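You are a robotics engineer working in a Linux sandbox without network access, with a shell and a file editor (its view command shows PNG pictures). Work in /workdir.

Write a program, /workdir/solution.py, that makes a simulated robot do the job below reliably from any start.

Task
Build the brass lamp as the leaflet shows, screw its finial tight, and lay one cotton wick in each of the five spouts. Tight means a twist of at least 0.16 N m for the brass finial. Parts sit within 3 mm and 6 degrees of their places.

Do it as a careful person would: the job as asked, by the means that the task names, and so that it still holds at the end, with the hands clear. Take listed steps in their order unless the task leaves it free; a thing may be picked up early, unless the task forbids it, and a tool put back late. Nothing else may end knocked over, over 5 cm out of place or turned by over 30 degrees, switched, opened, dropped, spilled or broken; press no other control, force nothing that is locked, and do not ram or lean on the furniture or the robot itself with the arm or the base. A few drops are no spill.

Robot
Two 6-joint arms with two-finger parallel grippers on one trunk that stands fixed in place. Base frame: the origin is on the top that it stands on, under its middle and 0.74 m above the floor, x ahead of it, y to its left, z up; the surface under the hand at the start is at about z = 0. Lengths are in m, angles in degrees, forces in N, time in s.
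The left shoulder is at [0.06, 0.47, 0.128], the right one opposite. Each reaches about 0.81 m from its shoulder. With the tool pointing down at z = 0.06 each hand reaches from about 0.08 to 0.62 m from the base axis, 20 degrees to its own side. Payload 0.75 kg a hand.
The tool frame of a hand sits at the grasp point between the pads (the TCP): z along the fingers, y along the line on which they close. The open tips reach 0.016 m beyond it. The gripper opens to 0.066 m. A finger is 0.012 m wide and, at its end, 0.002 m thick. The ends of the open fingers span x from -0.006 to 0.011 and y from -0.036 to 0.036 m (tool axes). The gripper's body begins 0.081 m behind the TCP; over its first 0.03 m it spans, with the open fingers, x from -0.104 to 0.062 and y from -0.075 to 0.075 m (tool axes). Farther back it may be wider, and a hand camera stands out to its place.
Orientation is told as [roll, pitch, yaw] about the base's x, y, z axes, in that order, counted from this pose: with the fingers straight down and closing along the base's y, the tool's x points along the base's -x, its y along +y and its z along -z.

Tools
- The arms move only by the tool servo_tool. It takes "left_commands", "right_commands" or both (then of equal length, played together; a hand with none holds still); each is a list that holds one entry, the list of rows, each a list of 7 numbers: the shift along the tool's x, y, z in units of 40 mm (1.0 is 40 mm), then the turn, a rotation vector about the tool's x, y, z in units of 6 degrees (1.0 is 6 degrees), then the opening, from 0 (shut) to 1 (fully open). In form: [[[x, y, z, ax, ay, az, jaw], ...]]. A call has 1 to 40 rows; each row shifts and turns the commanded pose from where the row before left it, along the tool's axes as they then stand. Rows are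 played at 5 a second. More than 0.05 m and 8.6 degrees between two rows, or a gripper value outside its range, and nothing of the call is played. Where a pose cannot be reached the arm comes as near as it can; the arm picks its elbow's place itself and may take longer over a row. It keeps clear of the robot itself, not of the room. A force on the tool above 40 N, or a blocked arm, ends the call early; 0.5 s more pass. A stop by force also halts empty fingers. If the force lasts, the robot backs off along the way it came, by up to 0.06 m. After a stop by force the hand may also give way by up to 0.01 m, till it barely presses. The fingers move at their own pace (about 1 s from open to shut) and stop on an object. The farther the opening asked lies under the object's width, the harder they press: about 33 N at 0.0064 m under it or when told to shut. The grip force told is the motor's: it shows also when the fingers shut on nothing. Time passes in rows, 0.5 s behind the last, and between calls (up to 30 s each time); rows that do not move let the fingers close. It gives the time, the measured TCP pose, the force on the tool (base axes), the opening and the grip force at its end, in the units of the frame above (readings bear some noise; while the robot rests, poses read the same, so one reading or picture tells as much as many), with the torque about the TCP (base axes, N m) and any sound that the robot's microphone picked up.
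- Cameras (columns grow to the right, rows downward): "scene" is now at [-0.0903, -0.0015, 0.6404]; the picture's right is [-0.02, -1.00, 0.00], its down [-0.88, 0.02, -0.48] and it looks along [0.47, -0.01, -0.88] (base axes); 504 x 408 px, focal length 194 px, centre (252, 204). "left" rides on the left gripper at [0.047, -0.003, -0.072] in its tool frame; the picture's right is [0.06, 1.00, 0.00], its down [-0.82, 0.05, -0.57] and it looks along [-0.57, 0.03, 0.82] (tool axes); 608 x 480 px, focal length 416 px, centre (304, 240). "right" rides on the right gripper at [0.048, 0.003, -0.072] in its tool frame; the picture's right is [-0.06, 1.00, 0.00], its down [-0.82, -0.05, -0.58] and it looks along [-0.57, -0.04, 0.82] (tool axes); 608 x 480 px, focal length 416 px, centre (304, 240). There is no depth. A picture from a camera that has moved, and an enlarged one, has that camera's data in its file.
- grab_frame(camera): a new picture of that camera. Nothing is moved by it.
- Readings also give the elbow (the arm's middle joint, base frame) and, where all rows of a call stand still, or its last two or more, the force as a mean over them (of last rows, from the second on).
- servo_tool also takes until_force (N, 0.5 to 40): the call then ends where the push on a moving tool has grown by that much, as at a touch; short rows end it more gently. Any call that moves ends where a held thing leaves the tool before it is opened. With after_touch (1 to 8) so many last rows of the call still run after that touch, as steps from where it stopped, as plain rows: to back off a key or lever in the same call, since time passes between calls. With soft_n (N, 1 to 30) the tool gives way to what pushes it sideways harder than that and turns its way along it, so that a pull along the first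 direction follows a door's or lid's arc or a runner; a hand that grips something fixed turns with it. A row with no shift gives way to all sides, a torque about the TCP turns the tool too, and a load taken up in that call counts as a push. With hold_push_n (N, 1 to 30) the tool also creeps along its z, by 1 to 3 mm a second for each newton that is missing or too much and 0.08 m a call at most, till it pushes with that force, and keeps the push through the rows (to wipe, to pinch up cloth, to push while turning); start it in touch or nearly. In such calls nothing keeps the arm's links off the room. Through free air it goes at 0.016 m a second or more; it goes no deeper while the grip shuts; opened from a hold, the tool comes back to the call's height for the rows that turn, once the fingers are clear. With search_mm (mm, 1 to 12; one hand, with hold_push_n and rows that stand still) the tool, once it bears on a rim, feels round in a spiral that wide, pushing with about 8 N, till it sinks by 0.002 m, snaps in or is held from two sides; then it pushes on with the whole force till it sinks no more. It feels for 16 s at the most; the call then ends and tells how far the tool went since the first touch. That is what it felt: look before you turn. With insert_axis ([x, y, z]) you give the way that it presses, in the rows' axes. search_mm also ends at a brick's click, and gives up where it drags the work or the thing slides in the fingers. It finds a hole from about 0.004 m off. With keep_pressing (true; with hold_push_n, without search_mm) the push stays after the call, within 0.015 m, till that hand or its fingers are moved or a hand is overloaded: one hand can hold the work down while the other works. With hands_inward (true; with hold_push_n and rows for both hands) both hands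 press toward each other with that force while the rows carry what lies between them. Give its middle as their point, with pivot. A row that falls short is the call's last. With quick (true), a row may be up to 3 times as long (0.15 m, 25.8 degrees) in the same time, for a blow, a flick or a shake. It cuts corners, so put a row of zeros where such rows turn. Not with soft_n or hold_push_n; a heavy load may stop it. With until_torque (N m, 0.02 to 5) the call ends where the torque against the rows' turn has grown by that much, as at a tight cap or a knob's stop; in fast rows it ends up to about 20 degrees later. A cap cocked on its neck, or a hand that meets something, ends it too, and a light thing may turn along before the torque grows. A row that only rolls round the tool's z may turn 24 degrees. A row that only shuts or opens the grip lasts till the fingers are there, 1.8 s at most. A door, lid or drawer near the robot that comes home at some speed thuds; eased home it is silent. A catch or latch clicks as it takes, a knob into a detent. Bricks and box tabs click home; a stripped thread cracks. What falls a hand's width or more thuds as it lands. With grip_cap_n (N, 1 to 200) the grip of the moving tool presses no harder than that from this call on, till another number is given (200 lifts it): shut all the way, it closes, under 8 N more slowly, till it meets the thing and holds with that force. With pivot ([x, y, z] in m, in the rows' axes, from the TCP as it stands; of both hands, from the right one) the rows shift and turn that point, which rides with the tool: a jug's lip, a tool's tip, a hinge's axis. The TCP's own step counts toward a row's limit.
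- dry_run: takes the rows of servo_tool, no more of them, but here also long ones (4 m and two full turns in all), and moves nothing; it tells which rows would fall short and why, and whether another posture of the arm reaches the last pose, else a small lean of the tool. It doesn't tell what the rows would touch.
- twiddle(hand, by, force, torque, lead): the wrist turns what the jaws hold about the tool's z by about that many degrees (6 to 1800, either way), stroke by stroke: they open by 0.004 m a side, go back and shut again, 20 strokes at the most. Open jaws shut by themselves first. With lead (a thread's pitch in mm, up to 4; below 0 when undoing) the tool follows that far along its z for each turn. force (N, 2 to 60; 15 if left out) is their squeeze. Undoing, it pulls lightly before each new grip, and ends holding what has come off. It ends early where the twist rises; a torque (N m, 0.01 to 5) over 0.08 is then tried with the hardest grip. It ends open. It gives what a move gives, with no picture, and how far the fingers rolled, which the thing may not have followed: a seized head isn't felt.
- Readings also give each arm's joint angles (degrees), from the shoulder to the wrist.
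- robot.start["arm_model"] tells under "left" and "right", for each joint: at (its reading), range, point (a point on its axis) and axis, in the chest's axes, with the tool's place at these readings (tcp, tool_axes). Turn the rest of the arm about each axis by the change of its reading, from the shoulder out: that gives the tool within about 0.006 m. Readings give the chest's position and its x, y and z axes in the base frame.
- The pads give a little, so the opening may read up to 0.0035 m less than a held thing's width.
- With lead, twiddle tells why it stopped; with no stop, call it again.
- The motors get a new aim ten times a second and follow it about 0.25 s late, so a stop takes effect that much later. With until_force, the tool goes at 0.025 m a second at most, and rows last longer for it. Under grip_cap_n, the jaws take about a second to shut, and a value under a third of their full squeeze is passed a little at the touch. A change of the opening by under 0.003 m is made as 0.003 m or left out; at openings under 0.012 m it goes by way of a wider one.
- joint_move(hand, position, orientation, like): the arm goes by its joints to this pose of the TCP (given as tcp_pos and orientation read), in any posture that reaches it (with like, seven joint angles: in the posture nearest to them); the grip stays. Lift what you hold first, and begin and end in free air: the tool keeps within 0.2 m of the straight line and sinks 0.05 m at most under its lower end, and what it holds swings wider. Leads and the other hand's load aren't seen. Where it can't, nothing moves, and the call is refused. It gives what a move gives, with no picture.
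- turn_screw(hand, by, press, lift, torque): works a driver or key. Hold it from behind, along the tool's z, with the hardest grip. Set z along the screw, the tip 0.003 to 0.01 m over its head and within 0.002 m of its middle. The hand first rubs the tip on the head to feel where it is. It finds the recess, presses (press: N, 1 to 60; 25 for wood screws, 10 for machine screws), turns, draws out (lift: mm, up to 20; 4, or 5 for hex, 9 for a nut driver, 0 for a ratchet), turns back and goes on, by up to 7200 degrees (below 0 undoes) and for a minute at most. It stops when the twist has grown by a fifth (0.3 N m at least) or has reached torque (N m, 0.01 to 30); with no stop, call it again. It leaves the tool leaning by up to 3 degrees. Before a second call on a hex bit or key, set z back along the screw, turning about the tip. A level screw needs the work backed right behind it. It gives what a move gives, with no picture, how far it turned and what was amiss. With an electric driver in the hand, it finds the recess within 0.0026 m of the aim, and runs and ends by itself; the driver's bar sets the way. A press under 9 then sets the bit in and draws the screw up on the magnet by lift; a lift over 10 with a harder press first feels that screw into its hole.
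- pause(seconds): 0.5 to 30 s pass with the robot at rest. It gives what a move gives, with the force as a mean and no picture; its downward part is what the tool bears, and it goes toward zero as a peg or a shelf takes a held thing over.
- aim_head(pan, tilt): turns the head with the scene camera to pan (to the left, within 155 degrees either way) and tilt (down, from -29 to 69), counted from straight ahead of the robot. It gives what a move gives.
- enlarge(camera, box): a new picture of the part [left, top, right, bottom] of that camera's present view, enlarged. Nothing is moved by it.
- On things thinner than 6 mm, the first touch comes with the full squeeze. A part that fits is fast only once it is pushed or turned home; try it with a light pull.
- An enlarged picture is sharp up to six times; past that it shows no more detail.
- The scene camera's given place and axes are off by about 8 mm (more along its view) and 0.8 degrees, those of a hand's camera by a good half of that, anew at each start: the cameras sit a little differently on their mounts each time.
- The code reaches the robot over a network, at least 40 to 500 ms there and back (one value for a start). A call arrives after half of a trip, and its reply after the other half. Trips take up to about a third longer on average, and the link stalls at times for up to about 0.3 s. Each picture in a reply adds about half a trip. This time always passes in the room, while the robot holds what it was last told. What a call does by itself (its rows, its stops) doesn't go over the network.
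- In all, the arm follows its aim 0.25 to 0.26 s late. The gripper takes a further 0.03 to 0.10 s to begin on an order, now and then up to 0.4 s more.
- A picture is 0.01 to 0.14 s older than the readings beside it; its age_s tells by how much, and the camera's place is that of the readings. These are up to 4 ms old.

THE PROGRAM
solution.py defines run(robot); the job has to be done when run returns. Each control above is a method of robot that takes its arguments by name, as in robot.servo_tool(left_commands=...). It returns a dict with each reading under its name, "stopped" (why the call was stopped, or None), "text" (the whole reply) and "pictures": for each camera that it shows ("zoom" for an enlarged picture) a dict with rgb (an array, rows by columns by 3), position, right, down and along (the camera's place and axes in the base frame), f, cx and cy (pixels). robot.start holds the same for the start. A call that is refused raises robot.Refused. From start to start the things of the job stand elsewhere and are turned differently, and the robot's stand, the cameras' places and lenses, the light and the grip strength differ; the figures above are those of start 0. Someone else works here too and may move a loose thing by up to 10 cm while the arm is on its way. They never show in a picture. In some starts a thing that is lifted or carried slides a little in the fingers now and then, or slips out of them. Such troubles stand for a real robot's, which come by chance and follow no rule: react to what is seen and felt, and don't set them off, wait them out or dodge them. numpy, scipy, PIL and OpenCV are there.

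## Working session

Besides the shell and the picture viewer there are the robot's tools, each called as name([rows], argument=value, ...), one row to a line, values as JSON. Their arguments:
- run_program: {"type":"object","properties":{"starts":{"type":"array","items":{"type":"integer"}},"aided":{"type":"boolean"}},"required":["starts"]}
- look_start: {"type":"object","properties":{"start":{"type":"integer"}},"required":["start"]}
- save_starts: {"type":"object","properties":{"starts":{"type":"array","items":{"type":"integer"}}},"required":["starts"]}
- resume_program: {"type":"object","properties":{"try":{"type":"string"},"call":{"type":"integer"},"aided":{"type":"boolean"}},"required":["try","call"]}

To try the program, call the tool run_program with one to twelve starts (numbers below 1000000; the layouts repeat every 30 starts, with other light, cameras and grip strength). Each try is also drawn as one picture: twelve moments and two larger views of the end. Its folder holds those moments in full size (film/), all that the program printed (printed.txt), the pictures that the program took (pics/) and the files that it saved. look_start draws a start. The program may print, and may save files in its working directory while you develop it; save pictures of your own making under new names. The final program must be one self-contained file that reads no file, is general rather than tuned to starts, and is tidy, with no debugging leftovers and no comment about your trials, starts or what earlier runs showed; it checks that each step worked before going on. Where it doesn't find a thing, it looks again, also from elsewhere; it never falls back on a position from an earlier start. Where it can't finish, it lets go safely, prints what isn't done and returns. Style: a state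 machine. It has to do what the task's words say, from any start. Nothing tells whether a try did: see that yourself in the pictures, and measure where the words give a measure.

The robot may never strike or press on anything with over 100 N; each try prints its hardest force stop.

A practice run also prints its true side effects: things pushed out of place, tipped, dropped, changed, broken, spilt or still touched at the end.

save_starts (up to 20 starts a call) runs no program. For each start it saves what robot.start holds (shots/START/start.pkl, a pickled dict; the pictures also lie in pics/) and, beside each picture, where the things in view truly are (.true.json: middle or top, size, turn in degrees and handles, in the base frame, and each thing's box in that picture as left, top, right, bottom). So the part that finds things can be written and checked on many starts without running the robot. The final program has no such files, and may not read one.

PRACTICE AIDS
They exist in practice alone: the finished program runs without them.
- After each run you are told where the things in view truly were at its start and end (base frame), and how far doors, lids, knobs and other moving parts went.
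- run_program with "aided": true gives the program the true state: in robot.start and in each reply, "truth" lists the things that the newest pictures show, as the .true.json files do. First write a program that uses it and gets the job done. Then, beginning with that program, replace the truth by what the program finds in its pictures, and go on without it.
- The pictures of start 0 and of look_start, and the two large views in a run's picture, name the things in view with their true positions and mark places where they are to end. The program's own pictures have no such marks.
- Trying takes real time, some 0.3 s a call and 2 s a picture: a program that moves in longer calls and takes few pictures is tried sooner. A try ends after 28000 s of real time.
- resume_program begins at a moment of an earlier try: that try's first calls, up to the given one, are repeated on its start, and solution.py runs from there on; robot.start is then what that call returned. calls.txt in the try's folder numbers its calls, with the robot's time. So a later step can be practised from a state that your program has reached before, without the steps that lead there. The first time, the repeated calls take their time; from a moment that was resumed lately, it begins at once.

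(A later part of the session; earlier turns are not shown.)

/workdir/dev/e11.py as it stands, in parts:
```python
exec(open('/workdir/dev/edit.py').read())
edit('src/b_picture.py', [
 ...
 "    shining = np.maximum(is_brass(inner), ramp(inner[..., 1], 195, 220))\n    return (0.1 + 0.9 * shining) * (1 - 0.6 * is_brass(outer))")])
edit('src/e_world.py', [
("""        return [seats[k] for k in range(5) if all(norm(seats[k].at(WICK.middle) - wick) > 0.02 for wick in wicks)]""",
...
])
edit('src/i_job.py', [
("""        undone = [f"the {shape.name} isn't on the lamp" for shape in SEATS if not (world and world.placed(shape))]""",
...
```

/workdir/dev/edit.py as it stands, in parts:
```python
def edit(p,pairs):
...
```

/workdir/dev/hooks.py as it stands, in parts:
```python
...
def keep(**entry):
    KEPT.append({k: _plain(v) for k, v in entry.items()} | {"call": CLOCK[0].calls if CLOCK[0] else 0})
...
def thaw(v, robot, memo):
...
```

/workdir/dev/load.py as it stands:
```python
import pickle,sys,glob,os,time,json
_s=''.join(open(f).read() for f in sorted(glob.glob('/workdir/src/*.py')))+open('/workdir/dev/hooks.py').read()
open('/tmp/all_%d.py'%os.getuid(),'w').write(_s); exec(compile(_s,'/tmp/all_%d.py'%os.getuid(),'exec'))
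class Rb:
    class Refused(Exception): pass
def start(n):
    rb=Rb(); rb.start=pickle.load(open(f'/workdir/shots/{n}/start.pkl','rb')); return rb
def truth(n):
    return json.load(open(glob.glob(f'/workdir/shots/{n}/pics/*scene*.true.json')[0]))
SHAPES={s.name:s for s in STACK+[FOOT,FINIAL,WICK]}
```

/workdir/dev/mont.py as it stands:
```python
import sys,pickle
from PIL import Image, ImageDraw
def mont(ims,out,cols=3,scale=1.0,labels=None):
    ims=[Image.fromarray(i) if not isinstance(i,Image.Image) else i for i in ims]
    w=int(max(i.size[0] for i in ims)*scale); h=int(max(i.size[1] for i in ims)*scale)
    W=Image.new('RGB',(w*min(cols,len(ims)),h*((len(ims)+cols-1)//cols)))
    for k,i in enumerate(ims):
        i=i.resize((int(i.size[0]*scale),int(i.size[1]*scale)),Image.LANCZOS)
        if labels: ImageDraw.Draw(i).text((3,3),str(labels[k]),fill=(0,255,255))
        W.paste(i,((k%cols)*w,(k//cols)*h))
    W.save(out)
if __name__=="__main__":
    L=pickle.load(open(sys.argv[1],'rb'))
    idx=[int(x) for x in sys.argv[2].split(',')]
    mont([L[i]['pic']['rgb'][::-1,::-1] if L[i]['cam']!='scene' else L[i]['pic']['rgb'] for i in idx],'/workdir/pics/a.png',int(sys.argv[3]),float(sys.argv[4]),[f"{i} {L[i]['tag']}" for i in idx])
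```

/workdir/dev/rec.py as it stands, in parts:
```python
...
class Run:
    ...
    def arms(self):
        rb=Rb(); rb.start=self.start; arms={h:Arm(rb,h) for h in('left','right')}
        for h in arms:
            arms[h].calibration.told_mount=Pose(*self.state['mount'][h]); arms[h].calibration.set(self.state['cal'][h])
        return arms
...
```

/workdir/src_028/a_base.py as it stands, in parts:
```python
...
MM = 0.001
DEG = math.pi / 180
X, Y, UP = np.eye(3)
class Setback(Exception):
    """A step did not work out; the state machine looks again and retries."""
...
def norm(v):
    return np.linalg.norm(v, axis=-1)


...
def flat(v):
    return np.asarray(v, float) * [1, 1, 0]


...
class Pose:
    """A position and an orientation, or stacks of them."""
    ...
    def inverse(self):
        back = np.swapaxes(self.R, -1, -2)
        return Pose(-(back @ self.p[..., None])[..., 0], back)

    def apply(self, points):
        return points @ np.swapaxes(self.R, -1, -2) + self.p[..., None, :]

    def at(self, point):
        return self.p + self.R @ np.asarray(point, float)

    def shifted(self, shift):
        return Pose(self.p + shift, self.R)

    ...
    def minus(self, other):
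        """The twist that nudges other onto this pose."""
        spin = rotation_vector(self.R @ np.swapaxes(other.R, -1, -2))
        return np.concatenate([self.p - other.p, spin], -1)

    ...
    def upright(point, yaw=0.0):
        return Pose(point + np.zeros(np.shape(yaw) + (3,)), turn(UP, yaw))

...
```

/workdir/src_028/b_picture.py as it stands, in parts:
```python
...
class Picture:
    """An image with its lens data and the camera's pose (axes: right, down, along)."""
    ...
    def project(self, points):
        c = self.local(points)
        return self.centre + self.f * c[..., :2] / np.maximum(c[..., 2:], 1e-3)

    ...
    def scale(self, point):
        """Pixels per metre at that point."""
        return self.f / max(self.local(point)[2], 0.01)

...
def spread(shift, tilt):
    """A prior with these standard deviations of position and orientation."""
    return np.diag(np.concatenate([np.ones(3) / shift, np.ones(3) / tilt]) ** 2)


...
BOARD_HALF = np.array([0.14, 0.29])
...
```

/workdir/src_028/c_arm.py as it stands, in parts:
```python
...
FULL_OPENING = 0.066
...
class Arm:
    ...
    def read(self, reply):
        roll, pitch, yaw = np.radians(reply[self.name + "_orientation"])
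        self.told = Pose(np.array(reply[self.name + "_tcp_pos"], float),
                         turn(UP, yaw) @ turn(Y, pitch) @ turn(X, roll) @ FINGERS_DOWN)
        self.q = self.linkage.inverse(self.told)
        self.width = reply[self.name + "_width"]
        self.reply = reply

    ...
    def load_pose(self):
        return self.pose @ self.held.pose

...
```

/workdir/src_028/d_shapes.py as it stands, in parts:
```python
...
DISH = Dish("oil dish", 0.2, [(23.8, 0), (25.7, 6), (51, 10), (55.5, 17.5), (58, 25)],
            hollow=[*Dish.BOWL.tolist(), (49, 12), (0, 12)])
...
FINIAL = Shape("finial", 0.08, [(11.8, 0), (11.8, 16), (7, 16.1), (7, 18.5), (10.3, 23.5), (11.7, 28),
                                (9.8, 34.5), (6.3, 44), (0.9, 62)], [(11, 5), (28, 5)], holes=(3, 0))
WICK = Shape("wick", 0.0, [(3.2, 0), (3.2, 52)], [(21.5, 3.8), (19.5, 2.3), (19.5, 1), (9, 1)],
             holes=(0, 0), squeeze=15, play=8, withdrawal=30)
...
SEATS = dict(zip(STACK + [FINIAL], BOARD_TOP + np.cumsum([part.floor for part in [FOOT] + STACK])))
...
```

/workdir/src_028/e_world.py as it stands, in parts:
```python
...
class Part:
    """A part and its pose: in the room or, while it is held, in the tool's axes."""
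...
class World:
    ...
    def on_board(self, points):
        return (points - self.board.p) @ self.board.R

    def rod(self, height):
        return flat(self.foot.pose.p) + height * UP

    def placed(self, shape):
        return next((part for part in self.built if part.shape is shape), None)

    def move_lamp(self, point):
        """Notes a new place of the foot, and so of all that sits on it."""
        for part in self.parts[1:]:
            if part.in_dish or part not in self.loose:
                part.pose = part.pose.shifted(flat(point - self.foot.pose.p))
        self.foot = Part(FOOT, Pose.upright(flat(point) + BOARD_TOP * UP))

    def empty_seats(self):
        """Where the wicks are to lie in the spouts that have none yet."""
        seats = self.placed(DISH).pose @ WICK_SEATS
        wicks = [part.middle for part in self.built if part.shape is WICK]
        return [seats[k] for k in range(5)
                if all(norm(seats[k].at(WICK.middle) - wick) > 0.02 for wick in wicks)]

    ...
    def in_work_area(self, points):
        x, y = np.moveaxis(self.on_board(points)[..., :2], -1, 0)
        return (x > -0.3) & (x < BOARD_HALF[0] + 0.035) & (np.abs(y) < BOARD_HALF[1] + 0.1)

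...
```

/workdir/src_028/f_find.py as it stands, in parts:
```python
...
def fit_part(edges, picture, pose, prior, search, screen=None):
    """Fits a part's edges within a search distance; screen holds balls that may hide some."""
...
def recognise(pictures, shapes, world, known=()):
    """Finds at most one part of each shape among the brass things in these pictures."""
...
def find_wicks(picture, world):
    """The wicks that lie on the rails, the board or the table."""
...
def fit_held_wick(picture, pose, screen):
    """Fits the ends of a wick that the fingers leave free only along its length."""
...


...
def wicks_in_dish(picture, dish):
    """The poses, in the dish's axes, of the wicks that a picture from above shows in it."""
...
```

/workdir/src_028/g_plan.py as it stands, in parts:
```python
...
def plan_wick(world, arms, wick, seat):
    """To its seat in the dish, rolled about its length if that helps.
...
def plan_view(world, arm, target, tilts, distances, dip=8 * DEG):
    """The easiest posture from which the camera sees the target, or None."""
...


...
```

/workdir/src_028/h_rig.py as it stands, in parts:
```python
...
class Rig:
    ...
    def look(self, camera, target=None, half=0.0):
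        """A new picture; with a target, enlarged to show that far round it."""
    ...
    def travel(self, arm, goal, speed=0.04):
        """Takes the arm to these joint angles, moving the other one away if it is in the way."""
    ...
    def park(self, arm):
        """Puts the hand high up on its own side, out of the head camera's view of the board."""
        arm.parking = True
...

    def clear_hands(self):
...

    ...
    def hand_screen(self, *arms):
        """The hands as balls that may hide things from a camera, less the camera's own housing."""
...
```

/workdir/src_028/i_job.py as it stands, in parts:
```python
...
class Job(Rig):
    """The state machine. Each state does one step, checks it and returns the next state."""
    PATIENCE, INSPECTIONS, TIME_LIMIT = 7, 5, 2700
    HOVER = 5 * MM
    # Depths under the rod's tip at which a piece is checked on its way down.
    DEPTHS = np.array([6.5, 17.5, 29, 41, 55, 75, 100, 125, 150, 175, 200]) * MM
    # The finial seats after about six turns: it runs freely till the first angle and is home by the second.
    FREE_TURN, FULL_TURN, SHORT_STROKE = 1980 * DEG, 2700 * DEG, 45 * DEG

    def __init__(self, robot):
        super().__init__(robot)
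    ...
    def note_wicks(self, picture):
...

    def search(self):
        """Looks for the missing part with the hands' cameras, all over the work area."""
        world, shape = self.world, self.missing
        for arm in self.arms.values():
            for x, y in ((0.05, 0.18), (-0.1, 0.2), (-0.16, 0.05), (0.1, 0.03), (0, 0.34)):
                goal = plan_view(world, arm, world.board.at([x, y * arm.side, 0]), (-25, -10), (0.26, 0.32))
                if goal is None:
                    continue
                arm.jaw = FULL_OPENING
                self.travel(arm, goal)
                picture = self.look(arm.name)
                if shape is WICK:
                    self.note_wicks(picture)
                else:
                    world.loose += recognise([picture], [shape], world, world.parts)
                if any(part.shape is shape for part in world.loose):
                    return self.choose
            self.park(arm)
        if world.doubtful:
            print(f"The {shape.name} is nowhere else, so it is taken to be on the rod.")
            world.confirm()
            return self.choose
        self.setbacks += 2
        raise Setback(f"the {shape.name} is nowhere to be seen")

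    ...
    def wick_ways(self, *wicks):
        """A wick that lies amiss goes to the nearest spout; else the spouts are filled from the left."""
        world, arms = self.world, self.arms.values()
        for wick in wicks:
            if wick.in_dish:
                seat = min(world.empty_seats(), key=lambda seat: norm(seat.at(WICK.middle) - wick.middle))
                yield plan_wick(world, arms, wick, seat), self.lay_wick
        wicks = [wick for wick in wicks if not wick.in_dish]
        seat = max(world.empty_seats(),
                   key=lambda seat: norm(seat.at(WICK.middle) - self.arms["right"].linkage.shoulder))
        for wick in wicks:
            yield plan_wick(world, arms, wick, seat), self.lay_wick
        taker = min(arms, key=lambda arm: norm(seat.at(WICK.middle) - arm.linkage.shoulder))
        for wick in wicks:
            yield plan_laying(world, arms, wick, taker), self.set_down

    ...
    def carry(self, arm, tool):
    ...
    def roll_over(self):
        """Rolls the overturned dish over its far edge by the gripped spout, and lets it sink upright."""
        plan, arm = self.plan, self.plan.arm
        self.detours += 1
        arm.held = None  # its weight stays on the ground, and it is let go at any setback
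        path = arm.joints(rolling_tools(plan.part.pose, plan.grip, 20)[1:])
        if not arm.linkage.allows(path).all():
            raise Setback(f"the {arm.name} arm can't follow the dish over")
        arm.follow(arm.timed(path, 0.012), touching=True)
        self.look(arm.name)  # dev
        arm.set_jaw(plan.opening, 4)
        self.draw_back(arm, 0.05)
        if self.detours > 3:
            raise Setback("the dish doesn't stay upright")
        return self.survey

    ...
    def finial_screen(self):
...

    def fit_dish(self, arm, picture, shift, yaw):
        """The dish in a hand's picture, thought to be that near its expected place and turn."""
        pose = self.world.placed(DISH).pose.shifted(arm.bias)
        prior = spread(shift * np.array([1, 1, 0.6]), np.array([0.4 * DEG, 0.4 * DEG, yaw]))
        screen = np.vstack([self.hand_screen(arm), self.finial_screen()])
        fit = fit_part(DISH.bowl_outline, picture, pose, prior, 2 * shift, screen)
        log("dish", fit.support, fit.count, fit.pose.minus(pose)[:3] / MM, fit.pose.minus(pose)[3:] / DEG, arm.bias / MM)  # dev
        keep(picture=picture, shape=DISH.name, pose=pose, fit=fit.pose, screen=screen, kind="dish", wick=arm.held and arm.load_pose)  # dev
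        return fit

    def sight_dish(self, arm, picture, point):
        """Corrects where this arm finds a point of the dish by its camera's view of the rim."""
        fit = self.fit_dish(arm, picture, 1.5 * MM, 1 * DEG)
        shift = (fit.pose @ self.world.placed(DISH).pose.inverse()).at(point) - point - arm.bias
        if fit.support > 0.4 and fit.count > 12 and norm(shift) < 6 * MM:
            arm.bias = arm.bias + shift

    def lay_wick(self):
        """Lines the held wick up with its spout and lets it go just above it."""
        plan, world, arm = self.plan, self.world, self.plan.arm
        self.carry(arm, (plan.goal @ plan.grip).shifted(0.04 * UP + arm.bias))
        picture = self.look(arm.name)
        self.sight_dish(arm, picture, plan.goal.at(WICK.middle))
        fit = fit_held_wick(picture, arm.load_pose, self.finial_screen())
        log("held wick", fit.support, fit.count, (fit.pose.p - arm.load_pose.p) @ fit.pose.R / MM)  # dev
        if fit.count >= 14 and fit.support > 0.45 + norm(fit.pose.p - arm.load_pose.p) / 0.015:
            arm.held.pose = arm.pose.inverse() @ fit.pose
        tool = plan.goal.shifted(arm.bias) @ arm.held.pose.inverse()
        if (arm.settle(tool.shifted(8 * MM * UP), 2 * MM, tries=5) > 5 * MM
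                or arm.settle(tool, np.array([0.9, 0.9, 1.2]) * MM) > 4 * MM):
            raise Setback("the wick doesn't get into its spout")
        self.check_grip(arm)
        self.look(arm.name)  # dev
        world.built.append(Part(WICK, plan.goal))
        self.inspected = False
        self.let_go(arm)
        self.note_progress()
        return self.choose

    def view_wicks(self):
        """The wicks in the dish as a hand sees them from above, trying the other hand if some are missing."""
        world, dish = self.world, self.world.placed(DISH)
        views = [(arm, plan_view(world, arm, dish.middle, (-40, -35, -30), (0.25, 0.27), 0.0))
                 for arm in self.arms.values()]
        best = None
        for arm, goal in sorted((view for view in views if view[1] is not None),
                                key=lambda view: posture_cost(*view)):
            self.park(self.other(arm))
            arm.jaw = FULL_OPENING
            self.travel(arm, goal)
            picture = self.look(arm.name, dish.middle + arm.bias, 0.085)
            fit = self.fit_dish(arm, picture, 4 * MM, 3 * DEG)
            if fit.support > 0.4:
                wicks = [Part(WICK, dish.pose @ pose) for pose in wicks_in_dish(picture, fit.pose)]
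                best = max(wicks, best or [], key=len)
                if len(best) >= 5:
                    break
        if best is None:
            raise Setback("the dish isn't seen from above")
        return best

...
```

```bash
cd /workdir; python - <<'E'
exec(open('/workdir/dev/edit.py').read())
edit('src/e_world.py', [
("""    def empty_seats(self):""",
'''    def turn_dish(self, angle):
        """Notes a turn of the dish about the rod, and so of the wicks in it."""
        motion = Pose.upright(self.rod(0), angle) @ Pose(-self.rod(0), np.eye(3))
        for part in self.parts:
            if part.shape is DISH or part.in_dish:
                part.pose = motion @ part.pose

    def empty_seats(self):'''),
("(x > -0.3) & (x < BOARD_HALF[0] + 0.035) & (np.abs(y) < BOARD_HALF[1] + 0.1)",
 "(x > -0.38) & (x < BOARD_HALF[0] + 0.035) & (np.abs(y) < 0.56)"),
])
edit('src/i_job.py', [
("PATIENCE, INSPECTIONS, TIME_LIMIT = 7, 5, 2700","PATIENCE, INSPECTIONS, TIME_LIMIT = 7, 8, 2700"),
(('''    def search(self):''','''        if world.doubtful:
            print(f"The {shape.name} is nowhere else'''),
'''    def table_views(self):
        """Pictures of the open table from the head, then of the whole work area from the hands."""
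        world = self.world
        self.clear_hands()
        for x, y in ((-0.27, 0), (-0.27, 0.24), (-0.27, -0.24), (0, 0.44), (0, -0.44), (-0.25, 0.46),
                     (-0.25, -0.46)):
            yield self.look("scene", world.board.at([x, y, 0]), 0.17)
        for arm in self.arms.values():
            for x, y in ((0.05, 0.18), (-0.1, 0.2), (-0.16, 0.05), (0.1, 0.03), (0, 0.34), (-0.05, 0.48),
                         (-0.27, 0.22)):
                goal = plan_view(world, arm, world.board.at([x, y * arm.side, 0]), (-25, -10), (0.26, 0.32))
                if goal is not None:
                    arm.jaw = FULL_OPENING
                    self.travel(arm, goal)
                    yield self.look(arm.name)
            self.park(arm)

    def search(self):
        """Looks for the missing part all over the table."""
        world, shape = self.world, self.missing
        for picture in self.table_views():
            if shape is WICK:
                self.note_wicks(picture)
            else:
                world.loose += recognise([picture], [shape], world, world.parts)
            if any(part.shape is shape for part in world.loose):
                return self.choose
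'''),
('''        """A wick that lies amiss goes to the nearest spout; else the spouts are filled from the left."""
''','''        """A wick that lies amiss goes to the nearest spout; else the spouts are filled from the left.

        One that has come out amiss again is aimed a little past its place.
        """
'''),
('''                yield plan_wick(world, arms, wick, seat), self.lay_wick
        wicks =''','''                short = (seat.at(WICK.middle) - wick.middle) @ seat.axis * (self.inspections > 1)
                aim = seat.shifted(np.clip(0.4 * short, -1.5 * MM, 1.5 * MM) * flat(seat.axis))
                yield plan_wick(world, arms, wick, aim), self.lay_wick
        wicks ='''),
(('''    def fit_dish(self, arm, picture, shift, yaw):''','''        tool = plan.goal.shifted(arm.bias) @ arm.held.pose.inverse()'''),
'''    def fit_dish(self, arm, picture, shift, yaw):
        """The dish in a hand's picture, within about that shift and yaw; notes if it was nudged round."""
        pose = self.world.placed(DISH).pose.shifted(arm.bias)
        prior = spread(shift * np.array([1, 1, 0.6]), np.array([0.4 * DEG, 0.4 * DEG, yaw]))
        screen = np.vstack([self.hand_screen(arm), self.finial_screen()])
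        fits = [fit_part(DISH.bowl_outline, picture, pose @ Pose.upright(np.zeros(3), start * DEG), prior,
                         2 * shift, screen) for start in range(-8, 9, 2)]
        fit = max(fits, key=lambda fit: fit.support - 0.3 * abs(fit.pose.minus(pose)[5]))
        log("dish", fit.support, fit.count, fit.pose.minus(pose)[:3] / MM, fit.pose.minus(pose)[3:] / DEG, arm.bias / MM)  # dev
        keep(picture=picture, shape=DISH.name, pose=pose, fit=fit.pose, screen=screen, kind="dish", wick=arm.held and arm.load_pose)  # dev
        if fit.support > 0.45 and abs(fit.pose.minus(pose)[5]) > 2 * DEG:
            self.world.turn_dish(fit.pose.minus(pose)[5])
        return fit

    def sight_dish(self, arm, picture, point):
        """Corrects the planned seat, and where this arm finds a point of the dish, by its view of the rim."""
        dish = self.world.placed(DISH)
        seat, point = dish.pose.inverse() @ self.plan.goal, dish.pose.inverse().at(point)
        fit = self.fit_dish(arm, picture, 1.5 * MM, 1 * DEG)
        self.plan.goal = dish.pose @ seat
        shift = fit.pose.at(point) - dish.pose.at(point) - arm.bias
        if fit.support > 0.4 and fit.count > 12 and norm(shift) < 6 * MM:
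            arm.bias = arm.bias + shift

    def sight_wick(self, arm):
        """Sees where the spout is, and how the wick above it sits in the fingers."""
        picture = self.look(arm.name)
        self.sight_dish(arm, picture, self.plan.goal.at(WICK.middle))
        fit = fit_held_wick(picture, arm.load_pose, self.finial_screen())
        log("held wick", fit.support, fit.count, (fit.pose.p - arm.load_pose.p) @ fit.pose.R / MM)  # dev
        if fit.count >= 14 and fit.support > 0.45 + norm(fit.pose.p - arm.load_pose.p) / 0.015:
            arm.held.pose = arm.pose.inverse() @ fit.pose

    def lay_wick(self):
        """Lines the held wick up with its spout and lets it go just above it.

        A wick that is only being set right moves by its measured miss, so that errors of sight cancel.
        """
        plan, world, arm = self.plan, self.world, self.plan.arm
        self.carry(arm, (plan.goal @ plan.grip).shifted(0.04 * UP + arm.bias))
        if norm(plan.start.at(WICK.middle) - plan.goal.at(WICK.middle)) > 12 * MM:
            self.sight_wick(arm)
'''),
('''        self.look(arm.name)  # dev
        world.built.append(Part(WICK, plan.goal))''','''        world.built.append(Part(WICK, plan.goal))'''),
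('''                wicks = [Part(WICK, dish.pose @ pose) for pose in wicks_in_dish(picture, fit.pose)]
                best = max(wicks, best or [], key=len)
''','''                shift = flat(fit.pose.p - dish.pose.p - arm.bias)
                if norm(shift) > 2.5 * MM:
                    world.move_lamp(world.foot.pose.p + shift)
                best = max(list(wicks_in_dish(picture, fit.pose)), best or [], key=len)
'''),
('''            raise Setback("the dish isn't seen from above")
        return best''','''            raise Setback("the dish isn't seen from above")
        return [Part(WICK, dish.pose @ pose) for pose in best]'''),
])
E
cat dev/edit.py; grep -n "def minus" -A6 src/a_base.py; diff src_028/i_job.py src/i_job.py | grep -v "# dev" | head -150 | tail -90; grep -n BOARD_HALF src/b_picture.py | head -1
```

```text
def edit(p,pairs):
    p='/workdir/'+p; s=open(p).read()
    for old,new in pairs:
        if isinstance(old,tuple):
            i=s.index(old[0]); j=s.index(old[1],i) if old[1] else len(s); s=s[:i]+new+s[j:]
        else:
            assert s.count(old)==1,(p,old,s.count(old)); s=s.replace(old,new)
    open(p,'w').write(s)
115:    def minus(self, other):
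116-        """The twist that nudges other onto this pose."""
117-        spin = rotation_vector(self.R @ np.swapaxes(other.R, -1, -2))
118-        return np.concatenate([self.p - other.p, spin], -1)
119-
120-    def flattened(self):
121-        """As a plain list of poses, whatever the shape of the stack."""
---
>                 if goal is not None:
>                     arm.jaw = FULL_OPENING
>                     self.travel(arm, goal)
>                     yield self.look(arm.name)
162a161,171
> 
>     def search(self):
>         """Looks for the missing part all over the table."""
>         world, shape = self.world, self.missing
>         for picture in self.table_views():
>             if shape is WICK:
>                 self.note_wicks(picture)
>             else:
>                 world.loose += recognise([picture], [shape], world, world.parts)
>             if any(part.shape is shape for part in world.loose):
>                 return self.choose
230c239,242
<         """A wick that lies amiss goes to the nearest spout; else the spouts are filled from the left."""
---
>         """A wick that lies amiss goes to the nearest spout; else the spouts are filled from the left.
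> 
>         One that has come out amiss again is aimed a little past its place.
>         """
235c247,249
<                 yield plan_wick(world, arms, wick, seat), self.lay_wick
---
>                 short = (seat.at(WICK.middle) - wick.middle) @ seat.axis * (self.inspections > 1)
>                 aim = seat.shifted(np.clip(0.4 * short, -1.5 * MM, 1.5 * MM) * flat(seat.axis))
>                 yield plan_wick(world, arms, wick, aim), self.lay_wick
707c721
<         """The dish in a hand's picture, thought to be that near its expected place and turn."""
---
>         """The dish in a hand's picture, within about that shift and yaw; notes if it was nudged round."""
711c725,727
<         fit = fit_part(DISH.bowl_outline, picture, pose, prior, 2 * shift, screen)
---
>         fits = [fit_part(DISH.bowl_outline, picture, pose @ Pose.upright(np.zeros(3), start * DEG), prior,
>                          2 * shift, screen) for start in range(-8, 9, 2)]
>         fit = max(fits, key=lambda fit: fit.support - 0.3 * abs(fit.pose.minus(pose)[5]))
713a730,731
>         if fit.support > 0.45 and abs(fit.pose.minus(pose)[5]) > 2 * DEG:
>             self.world.turn_dish(fit.pose.minus(pose)[5])
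717c735,737
<         """Corrects where this arm finds a point of the dish by its camera's view of the rim."""
---
>         """Corrects the planned seat, and where this arm finds a point of the dish, by its view of the rim."""
>         dish = self.world.placed(DISH)
>         seat, point = dish.pose.inverse() @ self.plan.goal, dish.pose.inverse().at(point)
719c739,740
<         shift = (fit.pose @ self.world.placed(DISH).pose.inverse()).at(point) - point - arm.bias
---
>         self.plan.goal = dish.pose @ seat
>         shift = fit.pose.at(point) - dish.pose.at(point) - arm.bias
723,726c744,745
<     def lay_wick(self):
<         """Lines the held wick up with its spout and lets it go just above it."""
<         plan, world, arm = self.plan, self.world, self.plan.arm
<         self.carry(arm, (plan.goal @ plan.grip).shifted(0.04 * UP + arm.bias))
---
>     def sight_wick(self, arm):
>         """Sees where the spout is, and how the wick above it sits in the fingers."""
728c747
<         self.sight_dish(arm, picture, plan.goal.at(WICK.middle))
---
>         self.sight_dish(arm, picture, self.plan.goal.at(WICK.middle))
732a752,761
> 
>     def lay_wick(self):
>         """Lines the held wick up with its spout and lets it go just above it.
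> 
>         A wick that is only being set right moves by its measured miss, so that errors of sight cancel.
>         """
>         plan, world, arm = self.plan, self.world, self.plan.arm
>         self.carry(arm, (plan.goal @ plan.grip).shifted(0.04 * UP + arm.bias))
>         if norm(plan.start.at(WICK.middle) - plan.goal.at(WICK.middle)) > 12 * MM:
>             self.sight_wick(arm)
738d766
759,760c787,790
<                 wicks = [Part(WICK, dish.pose @ pose) for pose in wicks_in_dish(picture, fit.pose)]
<                 best = max(wicks, best or [], key=len)
---
>                 shift = flat(fit.pose.p - dish.pose.p - arm.bias)
>                 if norm(shift) > 2.5 * MM:
>                     world.move_lamp(world.foot.pose.p + shift)
>                 best = max(list(wicks_in_dish(picture, fit.pose)), best or [], key=len)
765c795
<         return best
---
>         return [Part(WICK, dish.pose @ pose) for pose in best]
200:BOARD_HALF = np.array([0.14, 0.29])
```

```bash
cd /workdir; cat > dev/t83.py <<'E'
exec(open('/workdir/dev/rec.py').read().split("if __name__")[0])
ims=[]
for d in sorted(glob.glob('/workdir/runs/%s_*'%sys.argv[1])):
    r=Run(os.path.basename(d)); c=[c for c in r.files if r.record[c-1][0]=='grab_frame' and r.record[c-1][1]['camera']=='scene'][1]
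    k=[x for x in r.snaps if x[1]=='calibrate_arms'][0]; j=thaw(pickle.loads(zlib.decompress(k[2])),Rb(),{}); W=j.world
    data=r.data(c); lens=Picture(data); lens.pose=j.head; out=[]; cover=data['rgb'].copy()
    for x, y in ((-0.27, 0), (-0.27, 0.24), (-0.27, -0.24), (0, 0.44), (0, -0.44), (-0.25, 0.46),(-0.25, -0.46)):
        target=W.board.at([x,y,0]); reach = lens.size * np.clip(0.17 * lens.scale(target) / lens.size[1], 1 / 12, 0.5)
        middle = np.clip(lens.project(target), reach, lens.size - reach); b=np.rint([*(middle - reach), *(middle + reach)]).astype(int)
        z=504/(b[2]-b[0]); dd=dict(data); dd['rgb']=cv2.resize(data['rgb'][b[1]:b[3],b[0]:b[2]],None,fx=z,fy=z,interpolation=cv2.INTER_CUBIC)
        dd['f']=data['f']*z; dd['cx']=(data['cx']-b[0])*z; dd['cy']=(data['cy']-b[1])*z; p=Picture(dd); p.pose=j.head
        cv2.rectangle(cover,tuple(b[:2].tolist()),tuple(b[2:].tolist()),(0,255,255),1)
        for s in SEATS:
            for f in recognise([p],[s],W,W.parts): out.append((s.name,W.on_board(f.middle).round(2).tolist(),round(f.score,2)))
        W.built.append(Part(FINIAL,Pose.upright(W.rod(0.23))))
        for f in find_wicks(p,W):
            if all(norm(f.middle-o.middle)>0.008 for o in W.loose): out.append(('wick',W.on_board(f.middle).round(2).tolist()))
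        W.built.pop()
    area=W.board.apply(np.array([[-0.38,-0.56,0],[-0.38,0.56,0],[0.175,0.56,0],[0.175,-0.56,0]]))
    cv2.polylines(cover,[np.int32(lens.project(area))],True,(255,0,255),1); ims.append(cover)
    print(d[-2:],out,flush=True)
mont(ims,'/workdir/pics/%s.png'%sys.argv[2],4,0.8,['']*len(ims))
E
(OMP_NUM_THREADS=1 python dev/t83.py 028 a & OMP_NUM_THREADS=1 python dev/t83.py 021 b; wait)
```

```text
60 []
76 [('wick', [-0.11, 0.08, 0.02]), ('wick', [-0.11, 0.08, 0.02])]
77 [('wick', [-0.14, -0.08, 0.0]), ('wick', [-0.14, 0.29, 0.02]), ('wick', [-0.19, 0.29, 0.0]), ('wick', [-0.12, 0.53, 0.0]), ('wick', [-0.1, 0.47, 0.0]), ('wick', [-0.19, 0.53, 0.0]), ('wick', [-0.14, 0.29, 0.02]), ('wick', [-0.12, 0.53, 0.0]), ('wick', [-0.1, 0.47, 0.0]), ('wick', [-0.19, 0.53, 0.0]), ('wick', [-0.19, 0.29, 0.0])]
78 [('wick', [0.11, -0.29, 0.02]), ('wick', [-0.14, -0.35, 0.0]), ('wick', [-0.14, 0.54, 0.0]), ('wick', [-0.17, -0.54, 0.0])]
62 [('bell piece', [-0.11, 0.11, 0.03], np.float64(0.8)), ('large collar', [-0.1, 0.11, 0.02], np.float64(0.84))]
80 [('bell piece', [-0.1, 0.13, 0.03], np.float64(0.8)), ('large collar', [-0.09, 0.14, 0.02], np.float64(0.85)), ('wick', [0.03, 0.29, 0.01]), ('wick', [-0.09, 0.53, 0.0]), ('wick', [-0.09, 0.53, 0.0])]
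63 [('top sleeve', [-0.23, 0.07, 0.01], np.float64(0.69)), ('finial', [-0.23, 0.05, 0.01], np.float64(0.66)), ('top sleeve', [-0.23, 0.07, 0.01], np.float64(0.67)), ('finial', [-0.23, 0.05, 0.01], np.float64(0.78))]
64 [('wick', [-0.12, 0.29, 0.02]), ('wick', [-0.22, 0.29, 0.0]), ('wick', [-0.22, 0.29, 0.0])]
65 [('wick', [-0.19, 0.54, 0.0])]
66 [('wick', [-0.14, 0.29, 0.02]), ('wick', [-0.14, 0.3, 0.0]), ('wick', [-0.12, 0.54, 0.0])]
81 [('bell piece', [-0.13, 0.21, 0.03], np.float64(0.68)), ('large collar', [-0.12, 0.21, 0.03], np.float64(0.69)), ('small collar', [-0.12, 0.21, 0.02], np.float64(0.77)), ('flared piece', [-0.13, 0.21, 0.03], np.float64(0.77)), ('bell piece', [-0.13, 0.21, 0.03], np.float64(0.6)), ('large collar', [-0.12, 0.21, 0.02], np.float64(0.61)), ('small collar', [-0.12, 0.21, 0.02], np.float64(0.75)), ('flared piece', [-0.13, 0.21, 0.03], np.float64(0.69))]
67 [('bell piece', [-0.1, 0.13, 0.03], np.float64(0.72)), ('large collar', [-0.09, 0.14, 0.02], np.float64(0.74)), ('wick', [-0.22, 0.5, 0.0]), ('wick', [-0.23, 0.53, 0.0]), ('wick', [-0.29, 0.54, 0.0])]
68 [('bell piece', [-0.11, 0.11, 0.03], np.float64(0.76)), ('large collar', [-0.1, 0.12, 0.02], np.float64(0.85)), ('wick', [-0.12, 0.54, 0.0]), ('wick', [-0.19, 0.54, 0.0])]
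83 [('wick', [-0.09, 0.29, 0.02]), ('wick', [-0.19, 0.47, 0.0]), ('wick', [-0.19, 0.4, 0.0]), ('large collar', [-0.12, 0.24, 0.03], np.float64(0.59)), ('small collar', [-0.12, 0.25, 0.02], np.float64(0.66)), ('flared piece', [-0.13, 0.24, 0.03], np.float64(0.73)), ('wick', [-0.19, 0.47, 0.0]), ('wick', [-0.22, 0.55, 0.0]), ('wick', [-0.32, 0.55, 0.0])]
84 [('wick', [-0.23, 0.39, 0.0]), ('wick', [-0.11, -0.29, 0.01]), ('wick', [-0.13, -0.36, 0.0]), ('wick', [0.12, -0.29, 0.01]), ('wick', [-0.11, -0.29, 0.01]), ('wick', [-0.14, -0.36, 0.0]), ('wick', [-0.22, 0.39, 0.0]), ('wick', [-0.13, -0.36, 0.0])]
85 [('wick', [-0.24, 0.49, 0.0]), ('wick', [-0.12, 0.54, 0.0]), ('wick', [-0.12, 0.54, 0.0]), ('wick', [-0.19, 0.54, 0.0]), ('wick', [-0.24, 0.49, 0.0])]
70 [('bell piece', [-0.1, 0.13, 0.03], np.float64(0.71)), ('large collar', [-0.09, 0.14, 0.02], np.float64(0.81)), ('small collar', [-0.11, 0.2, 0.02], np.float64(0.73)), ('flared piece', [-0.12, 0.2, 0.02], np.float64(0.75)), ('wick', [-0.18, 0.53, 0.0]), ('wick', [-0.17, 0.5, 0.0]), ('wick', [-0.18, 0.53, 0.0]), ('wick', [-0.26, 0.51, 0.0]), ('wick', [-0.24, 0.28, 0.0])]
86 [('wick', [0.09, 0.29, 0.02])]
87 []
71 [('wick', [-0.28, 0.34, 0.0]), ('small collar', [-0.02, 0.25, 0.02], np.float64(0.67)), ('flared piece', [-0.1, 0.24, 0.02], np.float64(0.69)), ('wick', [0.11, 0.29, 0.02]), ('wick', [-0.28, 0.34, 0.0])]
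88 [('wick', [0.11, 0.3, 0.0]), ('wick', [-0.02, 0.29, 0.02])]
89 [('wick', [-0.24, -0.35, 0.0]), ('small collar', [-0.08, 0.25, 0.02], np.float64(0.63)), ('flared piece', [-0.09, 0.25, 0.02], np.float64(0.74)), ('wick', [-0.15, 0.39, 0.0]), ('wick', [-0.1, 0.29, 0.02])]
74 [('bell piece', [-0.13, 0.16, 0.03], np.float64(0.63)), ('large collar', [-0.12, 0.16, 0.03], np.float64(0.6)), ('stem bead', [-0.13, -0.06, 0.02], np.float64(0.72)), ('flared piece', [-0.13, 0.16, 0.03], np.float64(0.63)), ('top sleeve', [-0.12, -0.06, 0.02], np.float64(0.84)), ('bell piece', [-0.13, 0.16, 0.03], np.float64(0.63)), ('large collar', [-0.12, 0.16, 0.03], np.float64(0.61)), ('flared piece', [-0.13, 0.16, 0.03], np.float64(0.62)), ('wick', [-0.18, 0.54, 0.0])]
75 [('wick', [-0.14, 0.04, 0.0]), ('wick', [-0.19, 0.45, 0.0]), ('wick', [-0.34, 0.4, 0.0]), ('wick', [-0.19, -0.43, 0.0]), ('wick', [-0.34, -0.35, 0.0]), ('wick', [-0.2, -0.51, 0.0]), ('wick', [-0.19, -0.45, 0.0]), ('wick', [-0.34, 0.39, 0.0]), ('wick', [-0.19, -0.43, 0.0]), ('wick', [-0.21, -0.55, 0.0])]
```

View /workdir/pics/a.png

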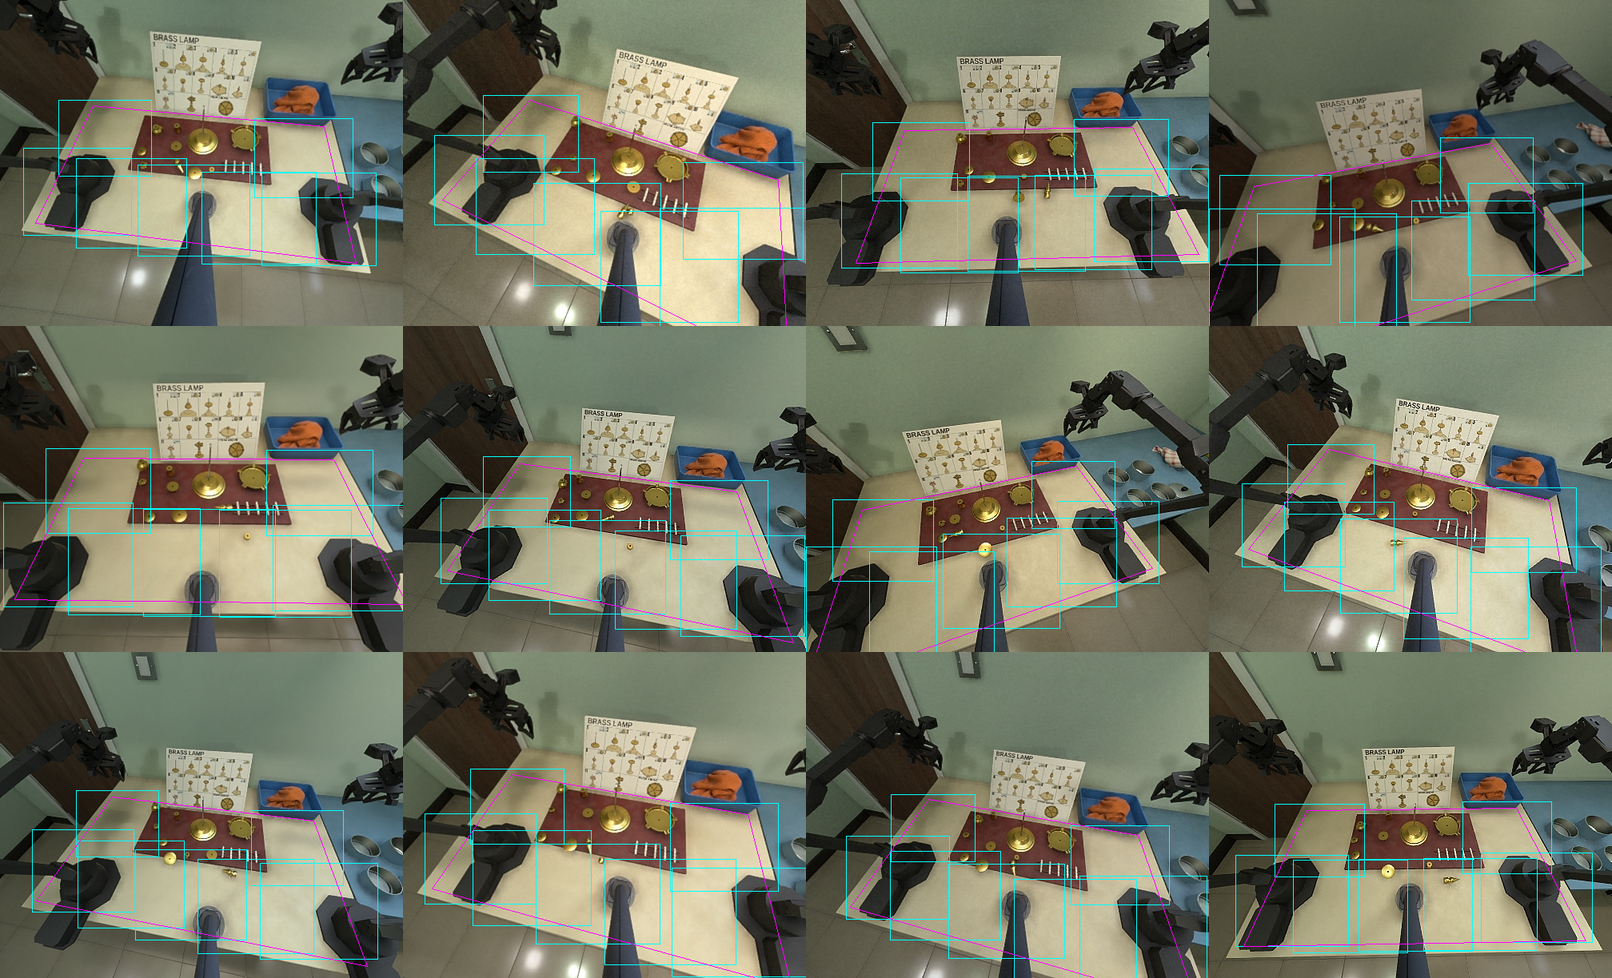

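```bash
cd /workdir; ls src dev | head -150; wc -l src/*.py; diff -r src_028 src
```

```text
dev:
build.py
cal2_0_left.pkl
cal2_0_right.pkl
cal2_11_left.pkl
cal2_11_right.pkl
cal2_13_left.pkl
cal2_13_right.pkl
cal_007_start0_left.pkl
cal_007_start0_right.pkl
cal_007_start11_left.pkl
cal_007_start11_right.pkl
cal_007_start13_left.pkl
cal_007_start13_right.pkl
e1.py
e10.py
e11.py
e2.py
e3.py
e4.py
e5.py
e6.py
e7.py
e8.py
e9.py
edit.py
ex1.py
ex2.py
ex3.py
ex4.py
ex5.py
ex6.py
ex7.py
ex8.py
ex_base.py
final_029.py
fing.py
fitk.py
fr.py
fr2.py
fr3.py
hooks.py
hub.py
kin.py
load.py
mock.py
mockall.sh
mont.py
plot.py
pnp.py
pnp_007_start0.pkl
pnp_007_start11.pkl
pnp_007_start13.pkl
prof.py
rec.py
rect.py
scatter.py
stop_at_dish.py
stop_at_sleeve.py
t1.py
t10.py
t11.py
t12.py
t13.py
t14.py
t15.py
t16.py
t17.py
t18.py
t19.py
t2.py
t20.py
t21.py
t22.py
t23.py
t24.py
t25.py
t26.py
t27.py
t28.py
t29.py
t3.py
t30.py
t31.py
t32.py
t33.py
t34.py
t35.py
t36.py
t37.py
t38.py
t39.py
t4.py
t40.py
t41.py
t42.py
t43.py
t44.py
t45.py
t5.py
t50.py
t51.py
t52.py
t53.py
t54.py
t55.py
t56.py
t57.py
t58.py
t59.py
t6.py
t60.py
t61.py
t62.py
t63.py
t64.py
t65.py
t66.py
t67.py
t68.py
t69.py
t7.py
t70.py
t71.py
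t72.py
t73.py
t74.py
t75.py
t76.py
t77.py
t78.py
t79.py
t8.py
t80.py
t81.py
t82.py
t83.py
t9.py
tr.py
wk.py

src:
a_base.py
b_picture.py
c_arm.py
d_shapes.py
e_world.py
f_find.py
g_plan.py
h_rig.py
   147 src/a_base.py
   248 src/b_picture.py
   321 src/c_arm.py
   258 src/d_shapes.py
   217 src/e_world.py
   290 src/f_find.py
   386 src/g_plan.py
   135 src/h_rig.py
   881 src/i_job.py
  2883 total
diff -r src_028/e_world.py src/e_world.py
125a126,132
>     def turn_dish(self, angle):
>         """Notes a turn of the dish about the rod, and so of the wicks in it."""
>         motion = Pose.upright(self.rod(0), angle) @ Pose(-self.rod(0), np.eye(3))
>         for part in self.parts:
>             if part.shape is DISH or part.in_dish:
>                 part.pose = motion @ part.pose
> 
142c149
<         return (x > -0.3) & (x < BOARD_HALF[0] + 0.035) & (np.abs(y) < BOARD_HALF[1] + 0.1)
---
>         return (x > -0.38) & (x < BOARD_HALF[0] + 0.035) & (np.abs(y) < 0.56)
diff -r src_028/i_job.py src/i_job.py
26c26
<     PATIENCE, INSPECTIONS, TIME_LIMIT = 7, 5, 2700
---
>     PATIENCE, INSPECTIONS, TIME_LIMIT = 7, 8, 2700
145,147c145,151
<     def search(self):
<         """Looks for the missing part with the hands' cameras, all over the work area."""
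<         world, shape = self.world, self.missing
---
>     def table_views(self):
>         """Pictures of the open table from the head, then of the whole work area from the hands."""
>         world = self.world
>         self.clear_hands()
>         for x, y in ((-0.27, 0), (-0.27, 0.24), (-0.27, -0.24), (0, 0.44), (0, -0.44), (-0.25, 0.46),
>                      (-0.25, -0.46)):
>             yield self.look("scene", world.board.at([x, y, 0]), 0.17)
149c153,154
<             for x, y in ((0.05, 0.18), (-0.1, 0.2), (-0.16, 0.05), (0.1, 0.03), (0, 0.34)):
---
>             for x, y in ((0.05, 0.18), (-0.1, 0.2), (-0.16, 0.05), (0.1, 0.03), (0, 0.34), (-0.05, 0.48),
>                          (-0.27, 0.22)):
151,161c156,159
<                 if goal is None:
<                     continue
<                 arm.jaw = FULL_OPENING
<                 self.travel(arm, goal)
<                 picture = self.look(arm.name)
<                 if shape is WICK:
<                     self.note_wicks(picture)
<                 else:
<                     world.loose += recognise([picture], [shape], world, world.parts)
<                 if any(part.shape is shape for part in world.loose):
<                     return self.choose
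---
>                 if goal is not None:
>                     arm.jaw = FULL_OPENING
>                     self.travel(arm, goal)
>                     yield self.look(arm.name)
162a161,171
> 
>     def search(self):
>         """Looks for the missing part all over the table."""
>         world, shape = self.world, self.missing
>         for picture in self.table_views():
>             if shape is WICK:
>                 self.note_wicks(picture)
>             else:
>                 world.loose += recognise([picture], [shape], world, world.parts)
>             if any(part.shape is shape for part in world.loose):
>                 return self.choose
230c239,242
<         """A wick that lies amiss goes to the nearest spout; else the spouts are filled from the left."""
---
>         """A wick that lies amiss goes to the nearest spout; else the spouts are filled from the left.
> 
>         One that has come out amiss again is aimed a little past its place.
>         """
235c247,249
<                 yield plan_wick(world, arms, wick, seat), self.lay_wick
---
>                 short = (seat.at(WICK.middle) - wick.middle) @ seat.axis * (self.inspections > 1)
>                 aim = seat.shifted(np.clip(0.4 * short, -1.5 * MM, 1.5 * MM) * flat(seat.axis))
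>                 yield plan_wick(world, arms, wick, aim), self.lay_wick
707c721
<         """The dish in a hand's picture, thought to be that near its expected place and turn."""
---
>         """The dish in a hand's picture, within about that shift and yaw; notes if it was nudged round."""
711c725,727
<         fit = fit_part(DISH.bowl_outline, picture, pose, prior, 2 * shift, screen)
---
>         fits = [fit_part(DISH.bowl_outline, picture, pose @ Pose.upright(np.zeros(3), start * DEG), prior,
>                          2 * shift, screen) for start in range(-8, 9, 2)]
>         fit = max(fits, key=lambda fit: fit.support - 0.3 * abs(fit.pose.minus(pose)[5]))
713a730,731
>         if fit.support > 0.45 and abs(fit.pose.minus(pose)[5]) > 2 * DEG:
>             self.world.turn_dish(fit.pose.minus(pose)[5])
717c735,737
<         """Corrects where this arm finds a point of the dish by its camera's view of the rim."""
---
>         """Corrects the planned seat, and where this arm finds a point of the dish, by its view of the rim."""
>         dish = self.world.placed(DISH)
>         seat, point = dish.pose.inverse() @ self.plan.goal, dish.pose.inverse().at(point)
719c739,740
<         shift = (fit.pose @ self.world.placed(DISH).pose.inverse()).at(point) - point - arm.bias
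---
>         self.plan.goal = dish.pose @ seat
>         shift = fit.pose.at(point) - dish.pose.at(point) - arm.bias
723,726c744,745
<     def lay_wick(self):
<         """Lines the held wick up with its spout and lets it go just above it."""
<         plan, world, arm = self.plan, self.world, self.plan.arm
<         self.carry(arm, (plan.goal @ plan.grip).shifted(0.04 * UP + arm.bias))
---
>     def sight_wick(self, arm):
>         """Sees where the spout is, and how the wick above it sits in the fingers."""
728c747
<         self.sight_dish(arm, picture, plan.goal.at(WICK.middle))
---
>         self.sight_dish(arm, picture, self.plan.goal.at(WICK.middle))
732a752,761
> 
>     def lay_wick(self):
>         """Lines the held wick up with its spout and lets it go just above it.
> 
>         A wick that is only being set right moves by its measured miss, so that errors of sight cancel.
>         """
>         plan, world, arm = self.plan, self.world, self.plan.arm
>         self.carry(arm, (plan.goal @ plan.grip).shifted(0.04 * UP + arm.bias))
>         if norm(plan.start.at(WICK.middle) - plan.goal.at(WICK.middle)) > 12 * MM:
>             self.sight_wick(arm)
738d766
<         self.look(arm.name)  # dev
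759,760c787,790
<                 wicks = [Part(WICK, dish.pose @ pose) for pose in wicks_in_dish(picture, fit.pose)]
<                 best = max(wicks, best or [], key=len)
---
>                 shift = flat(fit.pose.p - dish.pose.p - arm.bias)
>                 if norm(shift) > 2.5 * MM:
>                     world.move_lamp(world.foot.pose.p + shift)
>                 best = max(list(wicks_in_dish(picture, fit.pose)), best or [], key=len)
765c795
<         return best
---
>         return [Part(WICK, dish.pose @ pose) for pose in best]
```

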